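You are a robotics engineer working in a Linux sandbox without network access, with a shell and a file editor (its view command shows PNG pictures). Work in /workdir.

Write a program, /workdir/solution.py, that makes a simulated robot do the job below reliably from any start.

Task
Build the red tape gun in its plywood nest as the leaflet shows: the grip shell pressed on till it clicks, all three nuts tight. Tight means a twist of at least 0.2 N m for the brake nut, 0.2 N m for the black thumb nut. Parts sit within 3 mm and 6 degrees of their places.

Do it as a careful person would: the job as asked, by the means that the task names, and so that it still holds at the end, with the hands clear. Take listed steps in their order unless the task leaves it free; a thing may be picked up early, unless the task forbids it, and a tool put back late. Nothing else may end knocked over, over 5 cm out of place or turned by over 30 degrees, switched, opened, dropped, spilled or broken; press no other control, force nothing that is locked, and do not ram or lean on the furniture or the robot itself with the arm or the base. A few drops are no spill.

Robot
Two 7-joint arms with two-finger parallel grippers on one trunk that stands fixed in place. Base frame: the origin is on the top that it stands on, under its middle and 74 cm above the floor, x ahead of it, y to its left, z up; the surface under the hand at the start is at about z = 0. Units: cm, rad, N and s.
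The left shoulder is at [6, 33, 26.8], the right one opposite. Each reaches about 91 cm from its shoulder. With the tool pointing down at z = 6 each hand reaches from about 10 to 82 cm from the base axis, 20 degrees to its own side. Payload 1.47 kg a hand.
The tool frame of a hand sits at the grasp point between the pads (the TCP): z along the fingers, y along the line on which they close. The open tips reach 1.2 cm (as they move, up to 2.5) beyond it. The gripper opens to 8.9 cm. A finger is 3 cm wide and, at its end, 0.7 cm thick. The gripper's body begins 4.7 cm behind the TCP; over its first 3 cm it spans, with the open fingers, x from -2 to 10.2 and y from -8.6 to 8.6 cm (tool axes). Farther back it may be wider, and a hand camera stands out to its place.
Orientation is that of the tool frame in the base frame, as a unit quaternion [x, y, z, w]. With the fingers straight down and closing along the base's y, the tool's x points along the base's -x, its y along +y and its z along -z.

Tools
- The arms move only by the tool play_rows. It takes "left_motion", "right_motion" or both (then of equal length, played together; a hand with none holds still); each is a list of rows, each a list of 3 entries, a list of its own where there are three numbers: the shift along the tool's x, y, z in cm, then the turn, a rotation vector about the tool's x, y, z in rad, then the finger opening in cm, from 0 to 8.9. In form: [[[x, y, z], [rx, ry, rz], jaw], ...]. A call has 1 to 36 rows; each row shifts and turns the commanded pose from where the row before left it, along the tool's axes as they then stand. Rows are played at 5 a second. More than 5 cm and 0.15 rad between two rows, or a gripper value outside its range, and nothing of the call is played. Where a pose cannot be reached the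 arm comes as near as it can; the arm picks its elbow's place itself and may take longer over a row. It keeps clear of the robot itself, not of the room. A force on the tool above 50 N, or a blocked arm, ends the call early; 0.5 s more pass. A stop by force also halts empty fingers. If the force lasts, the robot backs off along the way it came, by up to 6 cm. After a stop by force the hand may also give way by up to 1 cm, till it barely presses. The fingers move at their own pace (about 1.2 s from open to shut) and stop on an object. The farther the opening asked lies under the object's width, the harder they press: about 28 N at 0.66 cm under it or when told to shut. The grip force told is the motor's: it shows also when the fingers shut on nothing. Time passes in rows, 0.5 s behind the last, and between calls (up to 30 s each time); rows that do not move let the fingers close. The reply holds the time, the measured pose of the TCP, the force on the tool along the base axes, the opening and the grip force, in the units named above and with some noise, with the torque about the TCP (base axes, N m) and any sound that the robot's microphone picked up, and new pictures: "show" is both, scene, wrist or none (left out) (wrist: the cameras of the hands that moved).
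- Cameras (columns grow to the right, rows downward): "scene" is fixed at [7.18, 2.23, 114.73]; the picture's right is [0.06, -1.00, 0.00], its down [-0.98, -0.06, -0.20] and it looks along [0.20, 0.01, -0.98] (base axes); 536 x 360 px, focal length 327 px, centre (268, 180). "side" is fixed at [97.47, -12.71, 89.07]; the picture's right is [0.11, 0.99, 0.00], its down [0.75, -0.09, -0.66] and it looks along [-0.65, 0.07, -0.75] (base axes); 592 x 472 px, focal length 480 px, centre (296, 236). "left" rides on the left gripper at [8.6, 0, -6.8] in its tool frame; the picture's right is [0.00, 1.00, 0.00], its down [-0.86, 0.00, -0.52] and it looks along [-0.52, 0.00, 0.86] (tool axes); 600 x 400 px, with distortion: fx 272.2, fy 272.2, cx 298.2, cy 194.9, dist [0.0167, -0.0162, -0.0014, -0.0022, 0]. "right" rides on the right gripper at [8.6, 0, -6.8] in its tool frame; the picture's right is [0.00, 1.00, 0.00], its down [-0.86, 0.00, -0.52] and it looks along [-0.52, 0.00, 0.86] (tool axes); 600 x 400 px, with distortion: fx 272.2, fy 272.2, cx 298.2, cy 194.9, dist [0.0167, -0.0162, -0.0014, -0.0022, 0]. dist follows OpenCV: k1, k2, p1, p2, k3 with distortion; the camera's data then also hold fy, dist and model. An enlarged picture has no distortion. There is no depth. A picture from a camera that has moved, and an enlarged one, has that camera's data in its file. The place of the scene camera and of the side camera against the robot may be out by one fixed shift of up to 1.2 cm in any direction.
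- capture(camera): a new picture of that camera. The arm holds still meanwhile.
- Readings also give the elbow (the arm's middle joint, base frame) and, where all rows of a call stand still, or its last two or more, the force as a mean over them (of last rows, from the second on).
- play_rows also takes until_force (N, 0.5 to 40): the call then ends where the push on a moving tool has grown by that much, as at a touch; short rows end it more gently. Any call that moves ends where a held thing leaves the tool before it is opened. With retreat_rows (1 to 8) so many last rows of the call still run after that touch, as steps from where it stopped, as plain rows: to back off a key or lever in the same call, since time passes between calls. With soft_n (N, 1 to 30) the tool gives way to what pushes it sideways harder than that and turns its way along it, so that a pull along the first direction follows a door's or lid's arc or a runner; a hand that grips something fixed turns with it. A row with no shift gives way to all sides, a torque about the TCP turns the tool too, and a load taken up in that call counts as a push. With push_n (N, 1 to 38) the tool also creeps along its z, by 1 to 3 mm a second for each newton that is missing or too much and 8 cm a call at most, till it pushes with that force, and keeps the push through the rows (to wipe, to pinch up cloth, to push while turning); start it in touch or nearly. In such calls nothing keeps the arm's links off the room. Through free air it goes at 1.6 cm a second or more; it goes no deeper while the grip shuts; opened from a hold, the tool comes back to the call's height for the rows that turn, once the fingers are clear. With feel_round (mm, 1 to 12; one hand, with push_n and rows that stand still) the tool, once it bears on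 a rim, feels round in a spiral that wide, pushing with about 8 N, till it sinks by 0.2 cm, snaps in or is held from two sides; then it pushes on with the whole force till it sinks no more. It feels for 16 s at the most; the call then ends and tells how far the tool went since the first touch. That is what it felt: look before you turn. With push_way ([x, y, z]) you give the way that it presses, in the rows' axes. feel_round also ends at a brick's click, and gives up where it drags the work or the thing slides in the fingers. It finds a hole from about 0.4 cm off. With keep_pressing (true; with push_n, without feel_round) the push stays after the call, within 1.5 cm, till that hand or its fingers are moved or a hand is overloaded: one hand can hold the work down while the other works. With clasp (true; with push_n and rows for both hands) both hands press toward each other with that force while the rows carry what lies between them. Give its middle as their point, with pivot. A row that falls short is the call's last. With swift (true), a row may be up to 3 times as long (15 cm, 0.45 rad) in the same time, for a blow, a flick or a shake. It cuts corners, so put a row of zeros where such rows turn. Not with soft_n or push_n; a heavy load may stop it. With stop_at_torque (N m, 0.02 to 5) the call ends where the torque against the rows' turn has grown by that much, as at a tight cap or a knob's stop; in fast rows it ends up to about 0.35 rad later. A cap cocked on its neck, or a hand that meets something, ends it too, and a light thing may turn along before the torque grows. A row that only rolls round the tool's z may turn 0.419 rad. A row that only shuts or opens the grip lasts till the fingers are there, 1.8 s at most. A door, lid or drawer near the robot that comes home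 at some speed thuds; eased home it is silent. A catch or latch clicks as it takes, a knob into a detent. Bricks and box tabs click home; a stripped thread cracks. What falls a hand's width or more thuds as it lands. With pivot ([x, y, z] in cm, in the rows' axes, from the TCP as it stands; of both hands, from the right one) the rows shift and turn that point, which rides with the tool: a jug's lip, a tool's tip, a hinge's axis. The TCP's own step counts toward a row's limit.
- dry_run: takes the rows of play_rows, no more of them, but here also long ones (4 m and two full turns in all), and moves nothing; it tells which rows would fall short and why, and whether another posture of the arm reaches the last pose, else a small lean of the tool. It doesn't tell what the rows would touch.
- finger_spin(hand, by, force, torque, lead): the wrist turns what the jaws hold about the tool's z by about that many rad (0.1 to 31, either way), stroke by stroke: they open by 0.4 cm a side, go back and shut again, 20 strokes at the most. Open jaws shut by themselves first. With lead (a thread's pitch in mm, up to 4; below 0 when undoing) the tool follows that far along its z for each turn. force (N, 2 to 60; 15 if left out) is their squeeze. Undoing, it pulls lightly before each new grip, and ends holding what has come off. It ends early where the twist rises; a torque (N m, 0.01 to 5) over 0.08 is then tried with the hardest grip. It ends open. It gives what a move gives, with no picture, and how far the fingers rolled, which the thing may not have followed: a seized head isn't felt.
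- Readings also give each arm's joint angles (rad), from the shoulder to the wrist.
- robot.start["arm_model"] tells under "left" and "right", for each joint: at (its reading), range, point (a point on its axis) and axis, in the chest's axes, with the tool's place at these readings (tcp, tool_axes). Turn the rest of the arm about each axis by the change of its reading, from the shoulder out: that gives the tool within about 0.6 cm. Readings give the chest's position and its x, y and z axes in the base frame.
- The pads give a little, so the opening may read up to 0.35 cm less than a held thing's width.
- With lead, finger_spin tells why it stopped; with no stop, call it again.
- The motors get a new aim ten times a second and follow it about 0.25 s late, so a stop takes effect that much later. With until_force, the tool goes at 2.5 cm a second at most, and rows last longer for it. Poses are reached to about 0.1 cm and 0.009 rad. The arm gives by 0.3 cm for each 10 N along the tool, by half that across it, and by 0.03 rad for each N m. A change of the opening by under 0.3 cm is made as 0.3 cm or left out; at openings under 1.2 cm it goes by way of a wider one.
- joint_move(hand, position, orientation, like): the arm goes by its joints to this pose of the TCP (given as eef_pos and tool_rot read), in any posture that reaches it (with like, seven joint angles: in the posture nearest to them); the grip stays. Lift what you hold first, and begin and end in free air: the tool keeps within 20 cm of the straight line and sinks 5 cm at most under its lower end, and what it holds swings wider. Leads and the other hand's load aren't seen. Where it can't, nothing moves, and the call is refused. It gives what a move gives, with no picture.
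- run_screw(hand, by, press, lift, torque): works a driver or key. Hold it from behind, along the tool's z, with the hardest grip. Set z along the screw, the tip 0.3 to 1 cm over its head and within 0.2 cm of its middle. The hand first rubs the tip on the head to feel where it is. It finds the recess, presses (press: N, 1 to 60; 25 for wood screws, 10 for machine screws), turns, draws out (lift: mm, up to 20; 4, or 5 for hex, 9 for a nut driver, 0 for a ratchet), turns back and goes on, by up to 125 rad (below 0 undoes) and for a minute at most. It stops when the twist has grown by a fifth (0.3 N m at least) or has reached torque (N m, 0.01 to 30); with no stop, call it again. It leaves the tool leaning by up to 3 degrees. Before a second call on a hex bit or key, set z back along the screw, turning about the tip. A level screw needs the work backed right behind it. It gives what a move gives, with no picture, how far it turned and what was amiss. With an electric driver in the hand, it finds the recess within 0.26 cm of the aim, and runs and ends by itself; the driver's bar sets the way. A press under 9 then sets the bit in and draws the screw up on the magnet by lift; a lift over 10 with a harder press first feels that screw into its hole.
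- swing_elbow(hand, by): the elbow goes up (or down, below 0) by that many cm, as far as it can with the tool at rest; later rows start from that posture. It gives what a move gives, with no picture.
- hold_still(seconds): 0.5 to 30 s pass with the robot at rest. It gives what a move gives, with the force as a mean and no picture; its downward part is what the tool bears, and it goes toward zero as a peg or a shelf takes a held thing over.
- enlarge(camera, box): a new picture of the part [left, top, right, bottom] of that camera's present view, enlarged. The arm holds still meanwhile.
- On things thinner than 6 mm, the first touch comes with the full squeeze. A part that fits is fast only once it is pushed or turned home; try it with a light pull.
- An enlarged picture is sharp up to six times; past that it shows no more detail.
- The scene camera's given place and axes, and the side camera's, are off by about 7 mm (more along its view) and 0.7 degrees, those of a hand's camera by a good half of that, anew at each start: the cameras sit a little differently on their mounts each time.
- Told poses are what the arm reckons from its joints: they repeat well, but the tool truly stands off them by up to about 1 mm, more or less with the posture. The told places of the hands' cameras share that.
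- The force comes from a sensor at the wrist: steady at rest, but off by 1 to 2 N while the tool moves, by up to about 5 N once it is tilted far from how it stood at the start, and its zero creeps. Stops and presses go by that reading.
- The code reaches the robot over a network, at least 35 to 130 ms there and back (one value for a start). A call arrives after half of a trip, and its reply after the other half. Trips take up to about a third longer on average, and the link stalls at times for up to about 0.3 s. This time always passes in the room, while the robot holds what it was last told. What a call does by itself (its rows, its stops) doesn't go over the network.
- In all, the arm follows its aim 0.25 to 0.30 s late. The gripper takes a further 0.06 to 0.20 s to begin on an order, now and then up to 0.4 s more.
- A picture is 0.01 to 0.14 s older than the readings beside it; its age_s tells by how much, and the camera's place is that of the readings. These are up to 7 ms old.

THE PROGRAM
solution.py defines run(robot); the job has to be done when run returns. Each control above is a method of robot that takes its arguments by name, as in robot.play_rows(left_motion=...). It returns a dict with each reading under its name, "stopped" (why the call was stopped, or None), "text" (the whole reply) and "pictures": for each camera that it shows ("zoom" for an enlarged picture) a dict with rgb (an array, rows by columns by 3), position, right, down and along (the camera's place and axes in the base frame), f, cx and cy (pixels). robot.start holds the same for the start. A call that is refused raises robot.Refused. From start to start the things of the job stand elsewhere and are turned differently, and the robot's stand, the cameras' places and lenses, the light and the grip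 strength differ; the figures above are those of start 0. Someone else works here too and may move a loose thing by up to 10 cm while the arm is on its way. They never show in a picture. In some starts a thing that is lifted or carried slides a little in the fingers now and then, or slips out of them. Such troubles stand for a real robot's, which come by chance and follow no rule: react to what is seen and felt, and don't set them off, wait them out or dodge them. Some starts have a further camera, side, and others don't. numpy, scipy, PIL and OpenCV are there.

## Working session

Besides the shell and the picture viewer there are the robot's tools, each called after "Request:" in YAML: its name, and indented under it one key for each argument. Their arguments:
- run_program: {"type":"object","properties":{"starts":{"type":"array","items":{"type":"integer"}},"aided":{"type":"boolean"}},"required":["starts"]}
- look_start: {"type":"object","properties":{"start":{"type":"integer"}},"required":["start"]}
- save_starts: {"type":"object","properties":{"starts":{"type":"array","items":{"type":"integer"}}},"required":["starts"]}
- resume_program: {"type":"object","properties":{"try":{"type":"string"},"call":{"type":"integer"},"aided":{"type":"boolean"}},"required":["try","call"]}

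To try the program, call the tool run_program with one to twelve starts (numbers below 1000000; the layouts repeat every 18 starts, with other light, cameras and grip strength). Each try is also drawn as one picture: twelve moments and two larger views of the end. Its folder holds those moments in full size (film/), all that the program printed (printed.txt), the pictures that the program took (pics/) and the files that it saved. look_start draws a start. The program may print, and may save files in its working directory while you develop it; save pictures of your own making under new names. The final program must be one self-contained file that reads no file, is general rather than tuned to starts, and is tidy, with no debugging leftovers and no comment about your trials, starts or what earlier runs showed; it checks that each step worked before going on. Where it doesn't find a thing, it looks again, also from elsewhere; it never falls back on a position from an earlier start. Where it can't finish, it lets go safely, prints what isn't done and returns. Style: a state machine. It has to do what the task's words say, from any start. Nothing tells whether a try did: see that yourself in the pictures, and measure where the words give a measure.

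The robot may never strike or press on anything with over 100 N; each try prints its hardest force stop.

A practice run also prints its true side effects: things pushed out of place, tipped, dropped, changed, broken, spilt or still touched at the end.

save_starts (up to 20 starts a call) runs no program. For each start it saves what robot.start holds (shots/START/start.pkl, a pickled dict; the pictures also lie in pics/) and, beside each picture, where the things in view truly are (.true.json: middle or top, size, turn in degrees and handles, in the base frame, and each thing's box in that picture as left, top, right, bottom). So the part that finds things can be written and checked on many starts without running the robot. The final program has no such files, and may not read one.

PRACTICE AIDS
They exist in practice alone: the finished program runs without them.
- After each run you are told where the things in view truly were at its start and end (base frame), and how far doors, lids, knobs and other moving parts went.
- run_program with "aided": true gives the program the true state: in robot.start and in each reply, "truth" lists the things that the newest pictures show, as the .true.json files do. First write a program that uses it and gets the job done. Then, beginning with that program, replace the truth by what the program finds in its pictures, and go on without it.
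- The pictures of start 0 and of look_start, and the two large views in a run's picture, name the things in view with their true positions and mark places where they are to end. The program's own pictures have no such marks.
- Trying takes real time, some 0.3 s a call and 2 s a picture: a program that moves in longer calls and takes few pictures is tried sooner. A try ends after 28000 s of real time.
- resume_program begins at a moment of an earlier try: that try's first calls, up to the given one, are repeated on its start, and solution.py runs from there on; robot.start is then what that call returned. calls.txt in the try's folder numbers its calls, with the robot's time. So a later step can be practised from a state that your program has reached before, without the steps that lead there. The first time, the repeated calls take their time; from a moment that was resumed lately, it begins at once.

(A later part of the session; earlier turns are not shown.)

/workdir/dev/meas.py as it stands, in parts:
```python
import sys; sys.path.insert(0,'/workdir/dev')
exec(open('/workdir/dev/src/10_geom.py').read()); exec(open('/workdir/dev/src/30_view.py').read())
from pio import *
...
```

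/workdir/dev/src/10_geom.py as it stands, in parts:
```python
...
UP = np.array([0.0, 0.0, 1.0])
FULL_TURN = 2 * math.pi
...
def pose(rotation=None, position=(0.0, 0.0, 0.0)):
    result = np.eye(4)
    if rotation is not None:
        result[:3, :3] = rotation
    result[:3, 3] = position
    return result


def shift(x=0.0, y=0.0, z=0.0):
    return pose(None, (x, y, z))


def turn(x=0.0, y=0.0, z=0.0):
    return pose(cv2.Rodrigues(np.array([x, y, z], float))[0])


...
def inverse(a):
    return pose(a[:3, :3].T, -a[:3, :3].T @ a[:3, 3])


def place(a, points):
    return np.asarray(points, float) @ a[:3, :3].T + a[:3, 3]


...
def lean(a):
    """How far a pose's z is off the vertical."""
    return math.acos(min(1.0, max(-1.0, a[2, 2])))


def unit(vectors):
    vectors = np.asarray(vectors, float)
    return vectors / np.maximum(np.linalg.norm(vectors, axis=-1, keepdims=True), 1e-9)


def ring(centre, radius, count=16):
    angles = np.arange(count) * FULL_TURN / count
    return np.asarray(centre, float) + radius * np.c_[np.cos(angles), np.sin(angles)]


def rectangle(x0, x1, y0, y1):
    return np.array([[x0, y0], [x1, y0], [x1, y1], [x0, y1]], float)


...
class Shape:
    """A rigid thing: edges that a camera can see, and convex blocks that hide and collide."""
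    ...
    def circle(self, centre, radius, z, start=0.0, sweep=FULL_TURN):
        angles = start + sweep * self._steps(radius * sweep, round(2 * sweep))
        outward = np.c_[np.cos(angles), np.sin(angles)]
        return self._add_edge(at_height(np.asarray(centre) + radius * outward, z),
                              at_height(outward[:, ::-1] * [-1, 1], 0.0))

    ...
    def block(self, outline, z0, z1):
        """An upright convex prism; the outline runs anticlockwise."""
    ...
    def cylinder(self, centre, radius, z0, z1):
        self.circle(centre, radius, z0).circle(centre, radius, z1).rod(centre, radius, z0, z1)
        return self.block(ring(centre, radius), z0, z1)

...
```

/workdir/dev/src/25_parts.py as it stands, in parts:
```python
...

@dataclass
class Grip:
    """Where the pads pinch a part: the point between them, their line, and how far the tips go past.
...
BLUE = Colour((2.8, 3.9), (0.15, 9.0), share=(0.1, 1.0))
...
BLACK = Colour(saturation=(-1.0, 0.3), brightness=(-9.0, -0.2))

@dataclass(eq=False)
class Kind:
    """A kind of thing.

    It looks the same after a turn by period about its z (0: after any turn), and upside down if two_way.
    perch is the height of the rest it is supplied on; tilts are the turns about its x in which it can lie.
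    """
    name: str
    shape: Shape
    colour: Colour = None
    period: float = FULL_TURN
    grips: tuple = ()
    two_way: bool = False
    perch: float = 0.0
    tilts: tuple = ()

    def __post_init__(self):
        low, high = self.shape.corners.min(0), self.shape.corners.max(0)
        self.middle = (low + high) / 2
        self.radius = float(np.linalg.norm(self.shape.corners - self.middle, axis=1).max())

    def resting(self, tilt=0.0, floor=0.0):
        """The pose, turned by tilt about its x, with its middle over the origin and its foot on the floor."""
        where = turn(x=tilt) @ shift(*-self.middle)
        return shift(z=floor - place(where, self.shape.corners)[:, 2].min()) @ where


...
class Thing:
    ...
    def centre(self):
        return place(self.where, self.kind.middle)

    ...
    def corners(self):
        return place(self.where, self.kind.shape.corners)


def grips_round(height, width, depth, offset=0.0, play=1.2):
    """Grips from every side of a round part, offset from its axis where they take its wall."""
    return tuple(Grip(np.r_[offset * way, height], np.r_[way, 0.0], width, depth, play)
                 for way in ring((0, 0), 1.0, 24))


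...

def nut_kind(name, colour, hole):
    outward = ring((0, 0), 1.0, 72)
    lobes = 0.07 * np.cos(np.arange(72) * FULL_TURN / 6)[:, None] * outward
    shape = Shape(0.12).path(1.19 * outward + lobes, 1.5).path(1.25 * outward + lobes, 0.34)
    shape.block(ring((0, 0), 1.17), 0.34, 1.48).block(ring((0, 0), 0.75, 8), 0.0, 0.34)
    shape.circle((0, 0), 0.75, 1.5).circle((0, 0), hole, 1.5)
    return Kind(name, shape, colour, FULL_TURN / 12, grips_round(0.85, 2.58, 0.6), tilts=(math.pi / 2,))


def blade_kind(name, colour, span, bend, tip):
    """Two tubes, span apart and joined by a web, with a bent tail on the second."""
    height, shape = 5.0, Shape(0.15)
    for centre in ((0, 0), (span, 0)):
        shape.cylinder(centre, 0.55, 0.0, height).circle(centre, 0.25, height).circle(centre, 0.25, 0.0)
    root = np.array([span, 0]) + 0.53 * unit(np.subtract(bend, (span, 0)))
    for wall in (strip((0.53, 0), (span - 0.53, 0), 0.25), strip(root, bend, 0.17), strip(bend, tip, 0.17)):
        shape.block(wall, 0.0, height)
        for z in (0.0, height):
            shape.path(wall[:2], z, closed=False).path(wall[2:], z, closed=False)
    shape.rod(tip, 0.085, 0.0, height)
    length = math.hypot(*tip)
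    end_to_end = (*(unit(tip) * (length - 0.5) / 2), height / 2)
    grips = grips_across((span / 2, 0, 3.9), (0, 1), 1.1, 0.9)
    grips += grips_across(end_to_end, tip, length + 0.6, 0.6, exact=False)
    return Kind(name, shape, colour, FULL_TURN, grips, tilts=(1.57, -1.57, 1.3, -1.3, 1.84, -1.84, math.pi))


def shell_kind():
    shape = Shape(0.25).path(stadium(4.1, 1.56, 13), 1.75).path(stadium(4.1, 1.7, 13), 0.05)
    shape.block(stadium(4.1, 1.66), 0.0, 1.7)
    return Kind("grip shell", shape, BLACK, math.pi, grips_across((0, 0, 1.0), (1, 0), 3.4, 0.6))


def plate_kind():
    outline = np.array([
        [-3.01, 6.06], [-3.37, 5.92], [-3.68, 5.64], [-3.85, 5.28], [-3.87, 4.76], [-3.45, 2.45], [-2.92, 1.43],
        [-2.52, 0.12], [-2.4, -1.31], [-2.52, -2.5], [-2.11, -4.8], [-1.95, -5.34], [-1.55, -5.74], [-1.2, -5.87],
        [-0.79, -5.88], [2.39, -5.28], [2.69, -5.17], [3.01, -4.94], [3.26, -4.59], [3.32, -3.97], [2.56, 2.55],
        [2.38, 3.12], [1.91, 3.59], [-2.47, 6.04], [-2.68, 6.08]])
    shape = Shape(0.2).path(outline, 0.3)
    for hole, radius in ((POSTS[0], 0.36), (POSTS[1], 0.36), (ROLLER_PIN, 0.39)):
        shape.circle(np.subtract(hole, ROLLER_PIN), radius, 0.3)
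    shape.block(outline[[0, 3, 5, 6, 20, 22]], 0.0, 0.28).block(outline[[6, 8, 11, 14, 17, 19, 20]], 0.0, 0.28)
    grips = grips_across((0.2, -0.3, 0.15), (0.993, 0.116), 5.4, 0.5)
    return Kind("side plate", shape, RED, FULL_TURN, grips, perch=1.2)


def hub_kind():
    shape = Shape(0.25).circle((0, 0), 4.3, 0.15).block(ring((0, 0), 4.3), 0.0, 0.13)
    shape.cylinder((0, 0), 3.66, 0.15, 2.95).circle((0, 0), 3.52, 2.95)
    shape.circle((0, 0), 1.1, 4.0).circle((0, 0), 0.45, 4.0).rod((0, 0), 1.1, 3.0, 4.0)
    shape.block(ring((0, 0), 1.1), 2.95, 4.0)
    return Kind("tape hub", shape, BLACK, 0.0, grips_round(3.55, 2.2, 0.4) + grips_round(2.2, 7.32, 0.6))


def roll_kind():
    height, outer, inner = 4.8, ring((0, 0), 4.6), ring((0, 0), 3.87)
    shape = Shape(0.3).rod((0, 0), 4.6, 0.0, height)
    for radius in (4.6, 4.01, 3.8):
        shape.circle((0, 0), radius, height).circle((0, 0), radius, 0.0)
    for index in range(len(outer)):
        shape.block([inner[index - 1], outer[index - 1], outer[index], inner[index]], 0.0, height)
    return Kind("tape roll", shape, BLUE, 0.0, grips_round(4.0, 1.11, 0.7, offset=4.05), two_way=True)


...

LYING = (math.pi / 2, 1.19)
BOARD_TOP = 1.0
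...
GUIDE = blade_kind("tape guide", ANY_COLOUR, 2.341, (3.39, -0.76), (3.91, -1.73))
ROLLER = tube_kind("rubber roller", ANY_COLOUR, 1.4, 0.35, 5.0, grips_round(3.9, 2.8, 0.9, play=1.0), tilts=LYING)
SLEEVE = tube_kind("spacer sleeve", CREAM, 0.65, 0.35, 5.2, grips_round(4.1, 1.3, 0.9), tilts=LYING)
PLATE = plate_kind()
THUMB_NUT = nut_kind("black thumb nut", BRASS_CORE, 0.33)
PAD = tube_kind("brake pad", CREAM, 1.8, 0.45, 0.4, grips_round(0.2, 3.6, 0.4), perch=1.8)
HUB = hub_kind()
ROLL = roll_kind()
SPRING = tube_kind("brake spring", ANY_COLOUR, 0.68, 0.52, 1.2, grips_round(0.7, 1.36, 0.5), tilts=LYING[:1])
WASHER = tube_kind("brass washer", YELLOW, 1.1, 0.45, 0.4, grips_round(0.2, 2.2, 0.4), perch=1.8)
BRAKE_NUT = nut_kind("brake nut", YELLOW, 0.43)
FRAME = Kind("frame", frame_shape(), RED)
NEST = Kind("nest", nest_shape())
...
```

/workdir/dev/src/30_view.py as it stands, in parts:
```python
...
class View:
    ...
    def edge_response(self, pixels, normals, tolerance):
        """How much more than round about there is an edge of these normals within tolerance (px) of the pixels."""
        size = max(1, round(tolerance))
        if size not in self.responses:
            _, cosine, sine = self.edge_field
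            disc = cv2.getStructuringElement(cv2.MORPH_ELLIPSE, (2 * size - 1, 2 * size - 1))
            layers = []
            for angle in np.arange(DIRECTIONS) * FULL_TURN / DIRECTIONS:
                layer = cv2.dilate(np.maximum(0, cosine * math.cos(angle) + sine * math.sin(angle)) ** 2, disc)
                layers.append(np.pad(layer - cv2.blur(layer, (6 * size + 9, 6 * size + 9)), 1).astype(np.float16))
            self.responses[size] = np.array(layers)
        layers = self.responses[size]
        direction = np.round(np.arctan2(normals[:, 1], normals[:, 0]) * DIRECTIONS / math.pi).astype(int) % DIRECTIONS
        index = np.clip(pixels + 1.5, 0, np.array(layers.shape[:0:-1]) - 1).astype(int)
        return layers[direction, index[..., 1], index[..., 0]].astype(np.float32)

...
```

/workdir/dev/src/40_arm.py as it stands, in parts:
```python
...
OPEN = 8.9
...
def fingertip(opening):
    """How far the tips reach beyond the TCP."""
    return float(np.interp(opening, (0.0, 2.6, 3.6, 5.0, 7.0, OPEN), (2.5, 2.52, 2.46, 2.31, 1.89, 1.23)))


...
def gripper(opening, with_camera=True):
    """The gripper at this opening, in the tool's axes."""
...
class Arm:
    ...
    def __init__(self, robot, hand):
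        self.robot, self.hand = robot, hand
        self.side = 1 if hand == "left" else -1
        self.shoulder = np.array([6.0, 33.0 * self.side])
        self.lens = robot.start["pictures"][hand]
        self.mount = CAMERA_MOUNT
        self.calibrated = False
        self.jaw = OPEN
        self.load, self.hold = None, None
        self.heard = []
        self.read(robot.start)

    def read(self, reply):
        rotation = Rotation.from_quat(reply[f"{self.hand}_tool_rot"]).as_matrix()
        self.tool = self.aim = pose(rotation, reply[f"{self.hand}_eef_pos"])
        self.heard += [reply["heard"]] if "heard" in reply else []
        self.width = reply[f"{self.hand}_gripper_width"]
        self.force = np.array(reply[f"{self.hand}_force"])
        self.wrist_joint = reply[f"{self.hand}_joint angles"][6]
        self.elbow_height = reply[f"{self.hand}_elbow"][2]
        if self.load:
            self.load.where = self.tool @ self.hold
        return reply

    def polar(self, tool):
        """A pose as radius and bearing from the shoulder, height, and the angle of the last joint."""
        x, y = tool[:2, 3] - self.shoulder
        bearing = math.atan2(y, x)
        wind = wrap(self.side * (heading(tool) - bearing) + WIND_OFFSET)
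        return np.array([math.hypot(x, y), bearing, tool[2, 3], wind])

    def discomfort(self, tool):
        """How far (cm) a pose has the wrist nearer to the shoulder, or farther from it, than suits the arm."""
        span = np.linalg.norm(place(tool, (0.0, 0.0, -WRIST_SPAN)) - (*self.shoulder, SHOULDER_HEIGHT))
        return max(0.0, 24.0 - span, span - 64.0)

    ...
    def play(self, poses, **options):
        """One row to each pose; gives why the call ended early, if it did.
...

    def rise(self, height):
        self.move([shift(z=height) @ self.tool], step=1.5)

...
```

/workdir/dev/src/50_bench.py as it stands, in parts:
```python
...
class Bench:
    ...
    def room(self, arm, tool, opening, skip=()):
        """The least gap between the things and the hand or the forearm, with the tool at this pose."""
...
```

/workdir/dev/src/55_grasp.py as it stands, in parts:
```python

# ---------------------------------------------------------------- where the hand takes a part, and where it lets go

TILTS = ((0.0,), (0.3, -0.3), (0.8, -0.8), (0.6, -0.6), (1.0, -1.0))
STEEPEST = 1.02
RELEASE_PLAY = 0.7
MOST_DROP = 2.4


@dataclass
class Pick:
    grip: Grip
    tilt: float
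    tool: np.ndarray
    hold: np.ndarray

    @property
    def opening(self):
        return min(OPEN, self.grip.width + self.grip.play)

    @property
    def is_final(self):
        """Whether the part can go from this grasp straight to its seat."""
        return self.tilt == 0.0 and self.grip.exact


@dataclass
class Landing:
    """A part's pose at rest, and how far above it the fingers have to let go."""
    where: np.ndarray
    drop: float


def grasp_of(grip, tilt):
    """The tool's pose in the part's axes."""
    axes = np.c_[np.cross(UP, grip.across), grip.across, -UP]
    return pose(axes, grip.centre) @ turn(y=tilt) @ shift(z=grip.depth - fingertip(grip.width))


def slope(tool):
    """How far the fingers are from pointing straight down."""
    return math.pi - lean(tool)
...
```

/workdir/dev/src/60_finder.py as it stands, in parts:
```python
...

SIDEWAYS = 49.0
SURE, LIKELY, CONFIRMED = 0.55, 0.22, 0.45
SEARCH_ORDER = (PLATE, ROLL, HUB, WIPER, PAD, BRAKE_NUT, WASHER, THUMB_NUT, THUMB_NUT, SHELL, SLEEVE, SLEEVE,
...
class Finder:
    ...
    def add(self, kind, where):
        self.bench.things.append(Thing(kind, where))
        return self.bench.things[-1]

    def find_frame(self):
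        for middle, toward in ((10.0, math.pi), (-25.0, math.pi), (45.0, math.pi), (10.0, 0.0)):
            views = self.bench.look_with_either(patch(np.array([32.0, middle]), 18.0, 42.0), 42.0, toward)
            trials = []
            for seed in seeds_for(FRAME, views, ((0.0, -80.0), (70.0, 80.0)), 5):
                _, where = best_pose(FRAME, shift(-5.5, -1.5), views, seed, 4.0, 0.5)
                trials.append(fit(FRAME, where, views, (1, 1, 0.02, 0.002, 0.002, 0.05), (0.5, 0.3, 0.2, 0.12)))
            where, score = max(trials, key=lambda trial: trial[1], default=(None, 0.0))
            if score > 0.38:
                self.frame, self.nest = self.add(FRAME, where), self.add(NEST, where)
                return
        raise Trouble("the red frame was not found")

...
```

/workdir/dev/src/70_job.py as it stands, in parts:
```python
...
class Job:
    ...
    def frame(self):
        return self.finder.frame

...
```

View /tmp/m.jpg

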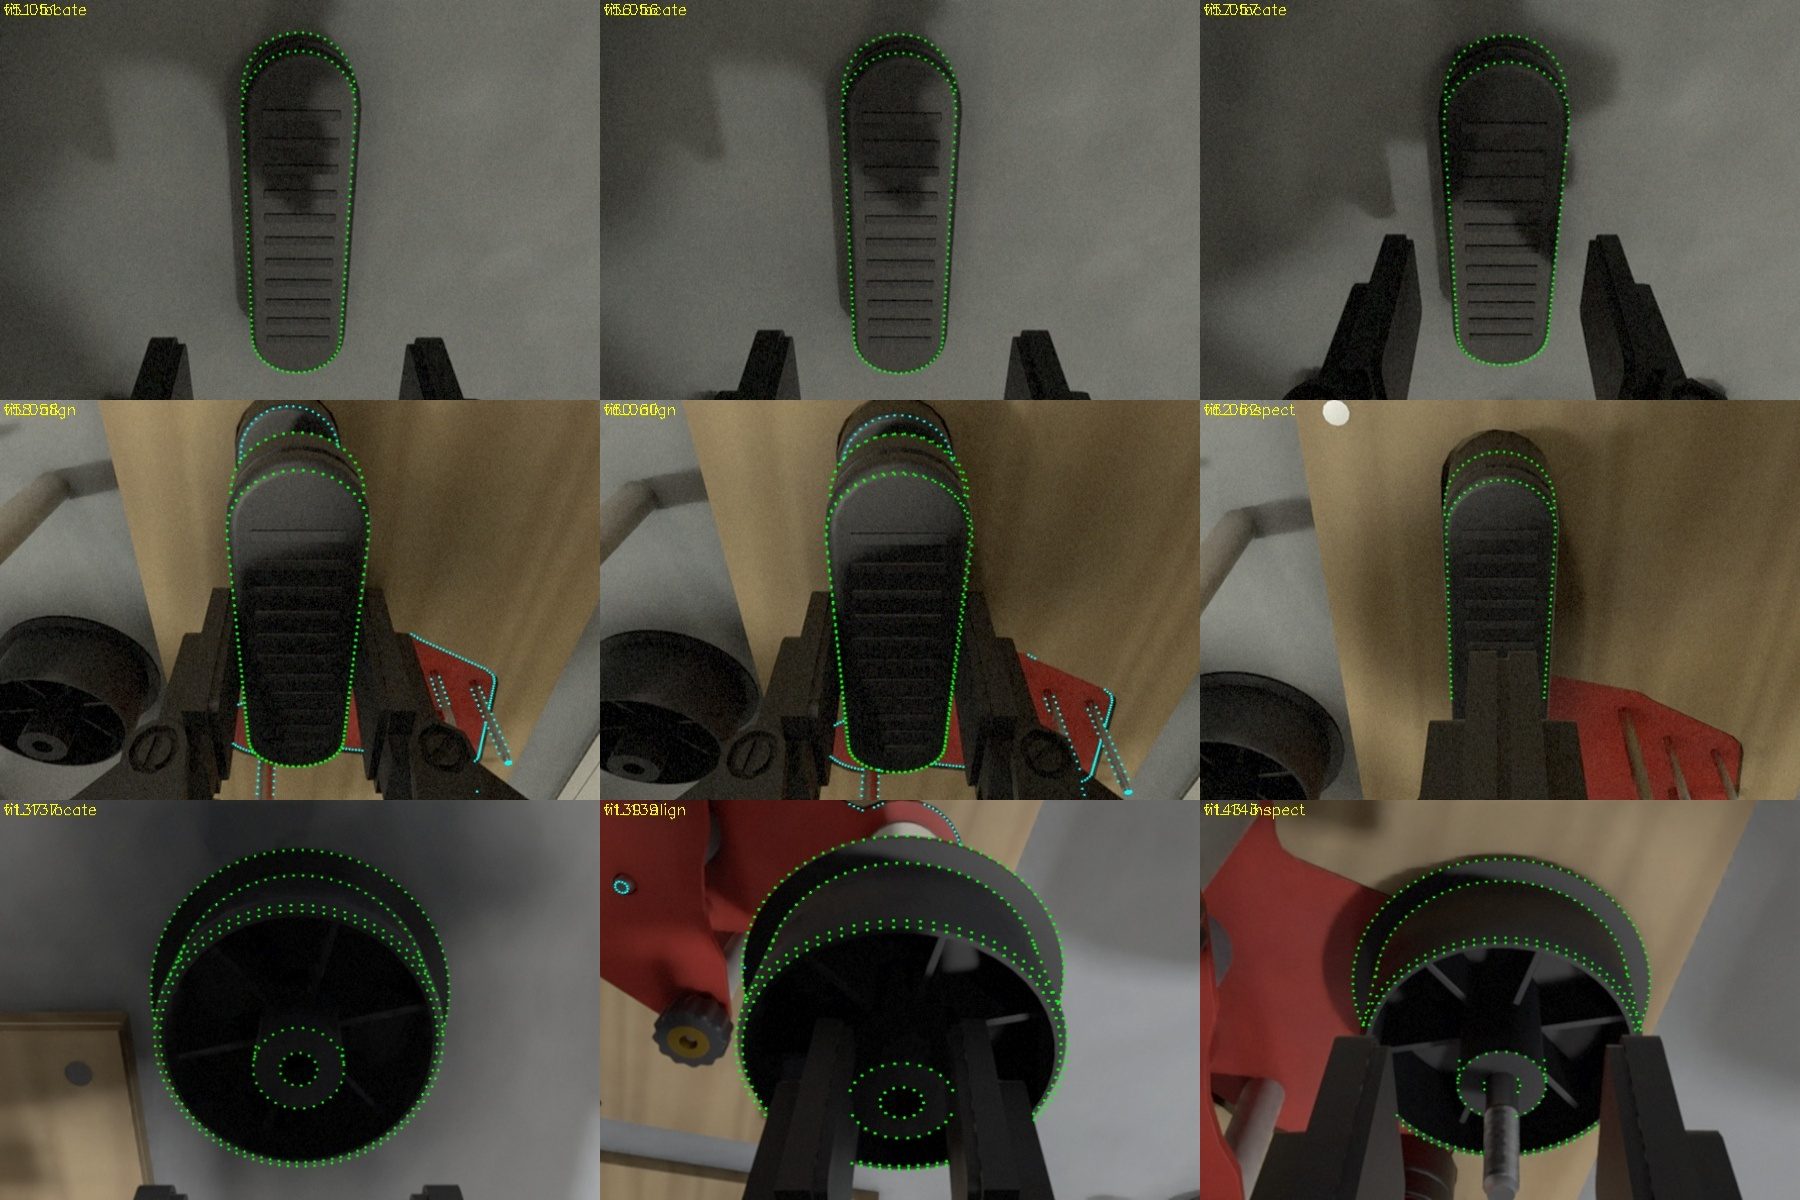

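```bash
cd /workdir && cp -r dev/src dev/src_016 && python - <<'EOF'
import re
p='dev/src/25_parts.py'; s=open(p).read()
def rep(a,b):
    global s
    assert s.count(a)==1,(s.count(a),a)
    s=s.replace(a,b)
rep(s[s.index('@dataclass\nclass Grip'):s.index('@dataclass\nclass Colour')],'''@dataclass(eq=False)
class Grip:
    """A way to pinch a part: the tool's axes at the point between the pads, and how far the tips go past it.

    The pads bear on the stretch bearing of the z of these axes, and may sit up to slack off along their x.
    play is how much wider the fingers come. A grip that is not exact only serves to move the part.
    """
    axes: np.ndarray
    width: float
    depth: float
    bearing: tuple
    slack: float = 1.0
    play: float = 1.2
    exact: bool = True


''')
rep('''    perch is the height of the rest it is supplied on; tilts are the turns about its x in which it can lie.
''','''    perch is the height of the rest it is supplied on; tilts are the turns about its x in which it can lie.
    clarity is the score that a right fit in a close view usually gets.
''')
rep('''    tilts: tuple = ()

''','''    tilts: tuple = ()
    clarity: float = 0.6

''')
rep(s[s.index('def grips_round'):s.index('def nut_kind')],'''def grip_on(spot, across, width, heights, **more):
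    """A grip from above; heights are the two ends of the side that it bears on, and where the tips go."""
    low, high, tips = heights
    across, middle = unit([*across, 0.0]), (max(low, tips) + high) / 2
    axes = pose(np.c_[np.cross(UP, across), across, -UP], (*spot, middle))
    return Grip(axes, width, middle - tips, (middle - high, middle - low), **more)


def grips_round(width, heights, offset=0.0, **more):
    """Grips from every side of a round part, offset from its axis where they take its wall."""
    return tuple(grip_on(offset * way, way, width, heights, **more) for way in ring((0, 0), 1.0, 24))


def grips_across(spot, way, width, heights, **more):
    return tuple(grip_on(spot, side * np.array(way), width, heights, **more) for side in (1, -1))


def grips_by_ends(radius, height):
    """Grips for a round part that lies on its side."""
    return tuple(Grip(shift(z=height / 2) @ turn(x=side * math.pi / 2), height, radius, (-radius, radius), exact=False)
                 for side in (1, -1))


def tube_kind(name, colour, radius, hole, height, grips, **more):
    shape = Shape(min(0.2, radius / 4)).cylinder((0, 0), radius, 0.0, height)
    shape.circle((0, 0), hole, height).circle((0, 0), hole, 0.0)
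    if more.get("tilts"):
        grips += grips_by_ends(radius, height)
    return Kind(name, shape, colour, 0.0, grips, two_way=True, **more)


''')
rep('''    return Kind(name, shape, colour, FULL_TURN / 12, grips_round(0.85, 2.58, 0.6), tilts=(math.pi / 2,))''',
'''    shape.circle((0, 0), 0.75, 0.0).circle((0, 0), hole, 0.0)
    grips = grips_round(2.58, (0.34, 1.5, 0.25)) + grips_by_ends(0.75, 1.5)
    return Kind(name, shape, colour, FULL_TURN / 12, grips, tilts=(math.pi / 2, math.pi))''')
rep(s[s.index('    length = math.hypot(*tip)'):s.index('    return Kind(name, shape, colour, FULL_TURN, grips, tilts')],
'''    length = math.hypot(*tip)
    grips = grips_across((span / 2, 0), (0, 1), 1.1, (0.0, height, 3.0), slack=1.35 - span / 2)
    grips += grips_across(unit(tip) * (length - 0.5) / 2, tip, length + 0.6, (0.0, height, 2.2), exact=False)
''')
rep('grips_across((0, 0, 1.0), (1, 0), 3.4, 0.6))','grips_across((0, 0), (1, 0), 3.4, (0.0, 1.6, 0.4)), clarity=0.42)')
rep('grips_across((0.2, -0.3, 0.15), (0.993, 0.116), 5.4, 0.5)','grips_across((0.2, -0.3), (0.993, 0.116), 5.4, (0.0, 0.3, -0.35), slack=0.0)')
rep('''    return Kind("tape hub", shape, BLACK, 0.0, grips_round(3.55, 2.2, 0.4) + grips_round(2.2, 7.32, 0.6))''',
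'''    grips = grips_round(2.2, (3.0, 4.0, 3.15), slack=0.0) + grips_round(7.32, (0.15, 2.95, 1.6), slack=0.0)
    return Kind("tape hub", shape, BLACK, 0.0, grips, clarity=0.42)''')
rep('''    return Kind("tape roll", shape, BLUE, 0.0, grips_round(4.0, 1.11, 0.7, offset=4.05), two_way=True)''',
'''    grips = grips_round(1.11, (0.0, height, 3.3), offset=4.05, slack=0.0)
    return Kind("tape roll", shape, BLUE, 0.0, grips, two_way=True)''')
rep('grips_round(3.9, 2.8, 0.9, play=1.0)','grips_round(2.8, (0.0, 5.0, 3.0), play=1.0)')
rep('grips_round(4.1, 1.3, 0.9)','grips_round(1.3, (0.0, 5.2, 3.2))')
rep('grips_round(0.2, 3.6, 0.4)','grips_round(3.6, (0.0, 0.4, -0.2))')
rep('grips_round(0.7, 1.36, 0.5), tilts=LYING[:1])','grips_round(1.36, (0.0, 1.2, 0.2)),\n                   tilts=LYING[:1], clarity=0.5)')
rep('grips_round(0.2, 2.2, 0.4)','grips_round(2.2, (0.0, 0.4, -0.2))')
rep('''LYING = (''','''def next_bench_kind():
    """The space to keep out of on the right of this job's area, from the frame's middle: the next job stands there."""
    shape = Shape(1.0).block(rectangle(-14.0, 6.0, -100.0, -SIDEWAYS - 1.0), 0.0, 8.5)
    return Kind("next bench", shape.block(rectangle(12.0, 34.0, -100.0, -SIDEWAYS - 9.0), 0.0, 27.0))


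SIDEWAYS = 49.0
LYING = (''')
s=s.rstrip('\n')+'\nNEXT_BENCH = next_bench_kind()\n'
open(p,'w').write(s)

open('dev/src/55_grasp.py','w').write('''

# ---------------------------------------------------------------- where the hand takes a part, and where it lets go

SLOPES = ((0.0,), (0.3, -0.3), (0.8, -0.8), (0.6, -0.6), (1.0, -1.0))
STEEPEST = 1.02
RELEASE_PLAY = 0.7
MOST_DROP, MOST_DROP_ON_TABLE = 2.4, 0.5
STANDING_UP, LYING_DOWN = (0.0,), (math.pi / 2, -math.pi / 2)


@dataclass
class Pick:
    """A grip, tilted about the pads' line and set aside along their width; hold is the part's pose in the tool."""
    grip: Grip
    tilt: float
    aside: float
    tool: np.ndarray
    hold: np.ndarray

    @property
    def opening(self):
        return min(OPEN, self.grip.width + self.grip.play)

    @property
    def overlap(self):
        """How long a stretch of the part lies between the pads."""
        points = place(self.hold @ self.grip.axes, np.outer(np.arange(*self.grip.bearing, 0.02), UP))
        behind_tips = fingertip(self.grip.width) - points[:, 2]
        return 0.02 * np.sum((np.abs(points[:, 0]) < 1.4) & (behind_tips > 0.0) & (behind_tips < 3.6))


@dataclass
class Landing:
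    """A part's pose at rest, and how far above it the fingers have to let go."""
    where: np.ndarray
    drop: float


def grasp_of(grip, tilt=0.0, aside=0.0):
    """The tool's pose in the part's axes."""
    return grip.axes @ turn(y=tilt) @ shift(aside, 0.0, grip.depth - fingertip(grip.width))


def is_likely_in_reach(arm, tool):
    return math.pi - lean(tool) <= STEEPEST and abs(arm.polar(tool)[3]) < 2.85 and arm.discomfort(tool) < 7.0


def least_lift(bench, arm, tool, opening, margin, most, skip=()):
    """How far the hand has to stay above this pose to keep the margin there and on its way up, or None."""
    lift = 0.0
    while lift <= most:
        short = margin - bench.room(arm, shift(z=lift) @ tool, opening, skip)
        if short <= 0.0:
            above = (bench.room(arm, shift(z=lift + rise) @ tool, opening, skip) for rise in (1.0, 2.5, 5.0, 9.0))
            return lift if all(room >= margin for room in above) else None
        lift += max(0.04, short)
    return None


def strain(bench, arm, tool, opening, skip=()):
    """What speaks against a pose of the hand: a wound-up wrist, a hard reach, and things close by."""
    tight = 0.6 - min(0.6, bench.room(arm, shift(z=0.6) @ tool, opening, skip))
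    return 0.15 * abs(arm.polar(tool)[3]) ** 2 + 0.5 * arm.discomfort(tool) + 6.0 * tight


def plan_pick(bench, arm, part, where, grip, tilt, aside, margin=0.12):
    """The pick of a part at where that is as deep as the things round it allow; None if that is too shallow."""
    tool = where @ grasp_of(grip, tilt, aside)
    pick = Pick(grip, tilt, aside, tool, inverse(tool) @ where)
    if not is_likely_in_reach(arm, tool):
        return None
    most = part.corners[:, 2].max() - Thing(gripper(round(grip.width, 1)), tool).corners[:, 2].min()
    for opening, skip in ((pick.opening, ()), (grip.width, (part,))):
        lift = least_lift(bench, arm, pick.tool, opening, margin, most, skip)
        if lift is None:
            return None
        pick.tool, most = shift(z=lift) @ pick.tool, most - lift
    pick.hold = inverse(pick.tool) @ where
    return pick if pick.overlap >= min(0.7, 0.5 * np.ptp(grip.bearing)) else None


def picks(bench, arm, part, slopes):
    """The ways in which the arm might take a part with the fingers at one of these slopes, the best first."""
    kind, options = part.kind, []
    flipped = part.where @ shift(*kind.middle) @ turn(x=math.pi) @ shift(*-kind.middle)
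    poses = [where for where in (part.where, flipped) if lean(where) < 2.2] if kind.two_way else [part.where]
    for where, grip in itertools.product(poses, kind.grips):
        ups = (where @ grip.axes)[2, :3]
        if abs(ups[1]) > 0.22:
            continue
        for slope, share in itertools.product(slopes, (0.0, 0.5, -0.5, 1.0, -1.0) if grip.slack else (0.0,)):
            pick = plan_pick(bench, arm, part, where, grip, math.atan2(-ups[0], -ups[2]) + slope, share * grip.slack)
            if pick:
                cost = strain(bench, arm, pick.tool, pick.opening, (part,)) + 0.3 * grip.width + 3 * abs(ups[1])
                options.append((cost + 1.5 * abs(pick.aside) - 2.0 * min(1.5, pick.overlap), pick))
    return [pick for _, pick in sorted(options, key=lambda option: option[0])]


def landings(bench, arm, part, grip, hold, rests, most_drop):
    """The rests in which the arm might leave a part that it holds in this way, the best first."""
    opening, options = min(OPEN, grip.width + RELEASE_PLAY), []
    for where in rests:
        tool = where @ inverse(hold)
        if is_likely_in_reach(arm, tool):
            drop = least_lift(bench, arm, tool, opening, 0.17, most_drop, (part,))
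            if drop is not None:
                cost = drop + strain(bench, arm, shift(z=drop) @ tool, opening, (part,))
                options.append((cost, Landing(where, drop)))
    return [landing for _, landing in sorted(options, key=lambda option: option[0])]


def turned_alike(kind, where):
    """The poses that look like this one."""
    period = kind.period if kind.period > 1.0 else FULL_TURN / 24
    return [where @ turn(z=angle) for angle in np.arange(0.0, FULL_TURN - 0.01, period)]


def table_rest(kind, grip, hold, tilts):
    """A pose at the origin, with one of the tilts, in which a part held in this way can be left; or None."""
    for tilt in tilts:
        for rest in turned_alike(kind, kind.resting(tilt)):
            tool = rest @ inverse(hold)
            lowest = Thing(gripper(round(grip.width, 1)), tool).corners[:, 2].min()
            is_level = tilt == 0.0 or abs(tool[2, 1]) < 0.13
            if math.pi - lean(tool) <= STEEPEST and is_level and lowest > 0.2 - MOST_DROP_ON_TABLE:
                return rest
    return None
''')

p='dev/src/60_finder.py'; s=open(p).read()
rep('SIDEWAYS = 49.0\n','')
rep('''                self.frame, self.nest = self.add(FRAME, where), self.add(NEST, where)
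''','''                self.frame, self.nest = self.add(FRAME, where), self.add(NEST, where)
                self.add(NEXT_BENCH, shift(*self.frame.centre[:2]))
''')
open(p,'w').write(s)

p='dev/src/40_arm.py'; s=open(p).read()
rep('''        self.heard += [reply["heard"]] if "heard" in reply else []''','''        self.heard += str(reply.get("heard", ""))''')
rep('''        self.heard = []''','''        self.heard = ""''')
rep('''    def rise(self, height):''','''    def feel_for_hole(self, width):
        """Press the held part down lightly and feel round, width (mm) wide, till it sinks."""
        self.play([self.aim] * 2, push_n=5.0, feel_round=width, push_way=(-self.tool[2, :3]).tolist())
        self.aim = self.tool

    def rise(self, height):''')
open(p,'w').write(s)

p='dev/src/30_view.py'; s=open(p).read()
rep('''                layers.append(np.pad(layer - cv2.blur(layer, (6 * size + 9, 6 * size + 9)), 1).astype(np.float16))''',
'''                layer -= cv2.blur(layer, (6 * size + 9, 6 * size + 9))
                layers.append(np.pad(np.round(100 * layer).astype(np.int8), 1))''')
rep('''        return layers[direction, index[..., 1], index[..., 0]].astype(np.float32)''','''        return layers[direction, index[..., 1], index[..., 0]] * np.float32(0.01)''')
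open(p,'w').write(s)
EOF
python --version; sed -n 1,30p dev/t_parts.py
```

```text
Python 3.13.15
exec(open('/workdir/dev/t_stats.py').read().split("if __name__")[0])
import sys
B=pickle.load(open('dev/big.pkl','rb'))
ORDER=[PLATE,ROLL,HUB,WIPER,PAD,WASHER,BRAKE_NUT,THUMB_NUT,THUMB_NUT,SHELL,SLEEVE,SLEEVE,ROLLER,GUIDE,SPRING]
NAME={v:k for k,v in K.items()}
nv=int(sys.argv[1])
for s in map(int,sys.argv[2:]):
    things=robot_stand(); V,fr=survey(s,things); V=V[:nv]; b=B[s][1]
    if abs(heading(b))>2: b=b@turn(z=math.pi)
    board=Thing(BOARD,b); nest=Thing(NEST,fr); things+=[Thing(FRAME,fr),nest,Thing(LEAFLET,B[s][0]),board]
    fc=place(fr,(5,6.8,0)); T=truth(s); area=((-6,fc[1]-49),(70,fc[1]+49))
    for k in ORDER:
        t0=time.time(); res=[]
        seeds=([place(b,(-8.3,y,0)) for y in(6,-5.75)] if k in(PAD,WASHER) else [])+seeds_for(k,V,area,8)
        def floors(seed):
            out={0.0}
            for th,top in((board,BOARD_TOP),(nest,NEST_TOP)):
                g=th.kind.shape.gap(place(inverse(th.where),[seed+0.5*UP]))[0]
                if g<2.0: out.add(top)
            return sorted(out|{k.perch})
        for lying in (0,1):
            for i,seed in enumerate(seeds[:3 if lying else 8]):
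                rests=[k.resting(t,f) for f in floors(seed) for t in (k.tilts if lying else (0,))]
                sc,w=find_at(k,V,seed,rests)
                if w is not None and min(th.kind.shape.gap(place(inverse(th.where),[place(w,k.middle)]))[0] for th in things)>0: res.append((sc,colour_share(k,w,V),w,i,lying))
            if res and max(r[0] for r in res)>0.33: break
        res.sort(key=lambda r:-r[0])
        def ok(w): return min([np.linalg.norm(place(w,k.middle)-t['centre']) for t in T if t['name']==NAME[k]]+[99])<1.0
        if res: things.append(Thing(k,res[0][2]))
        if res and k is PLATE: things.append(Thing(PLATE_REST,shift(z=-1.2)@res[0][2]))
```

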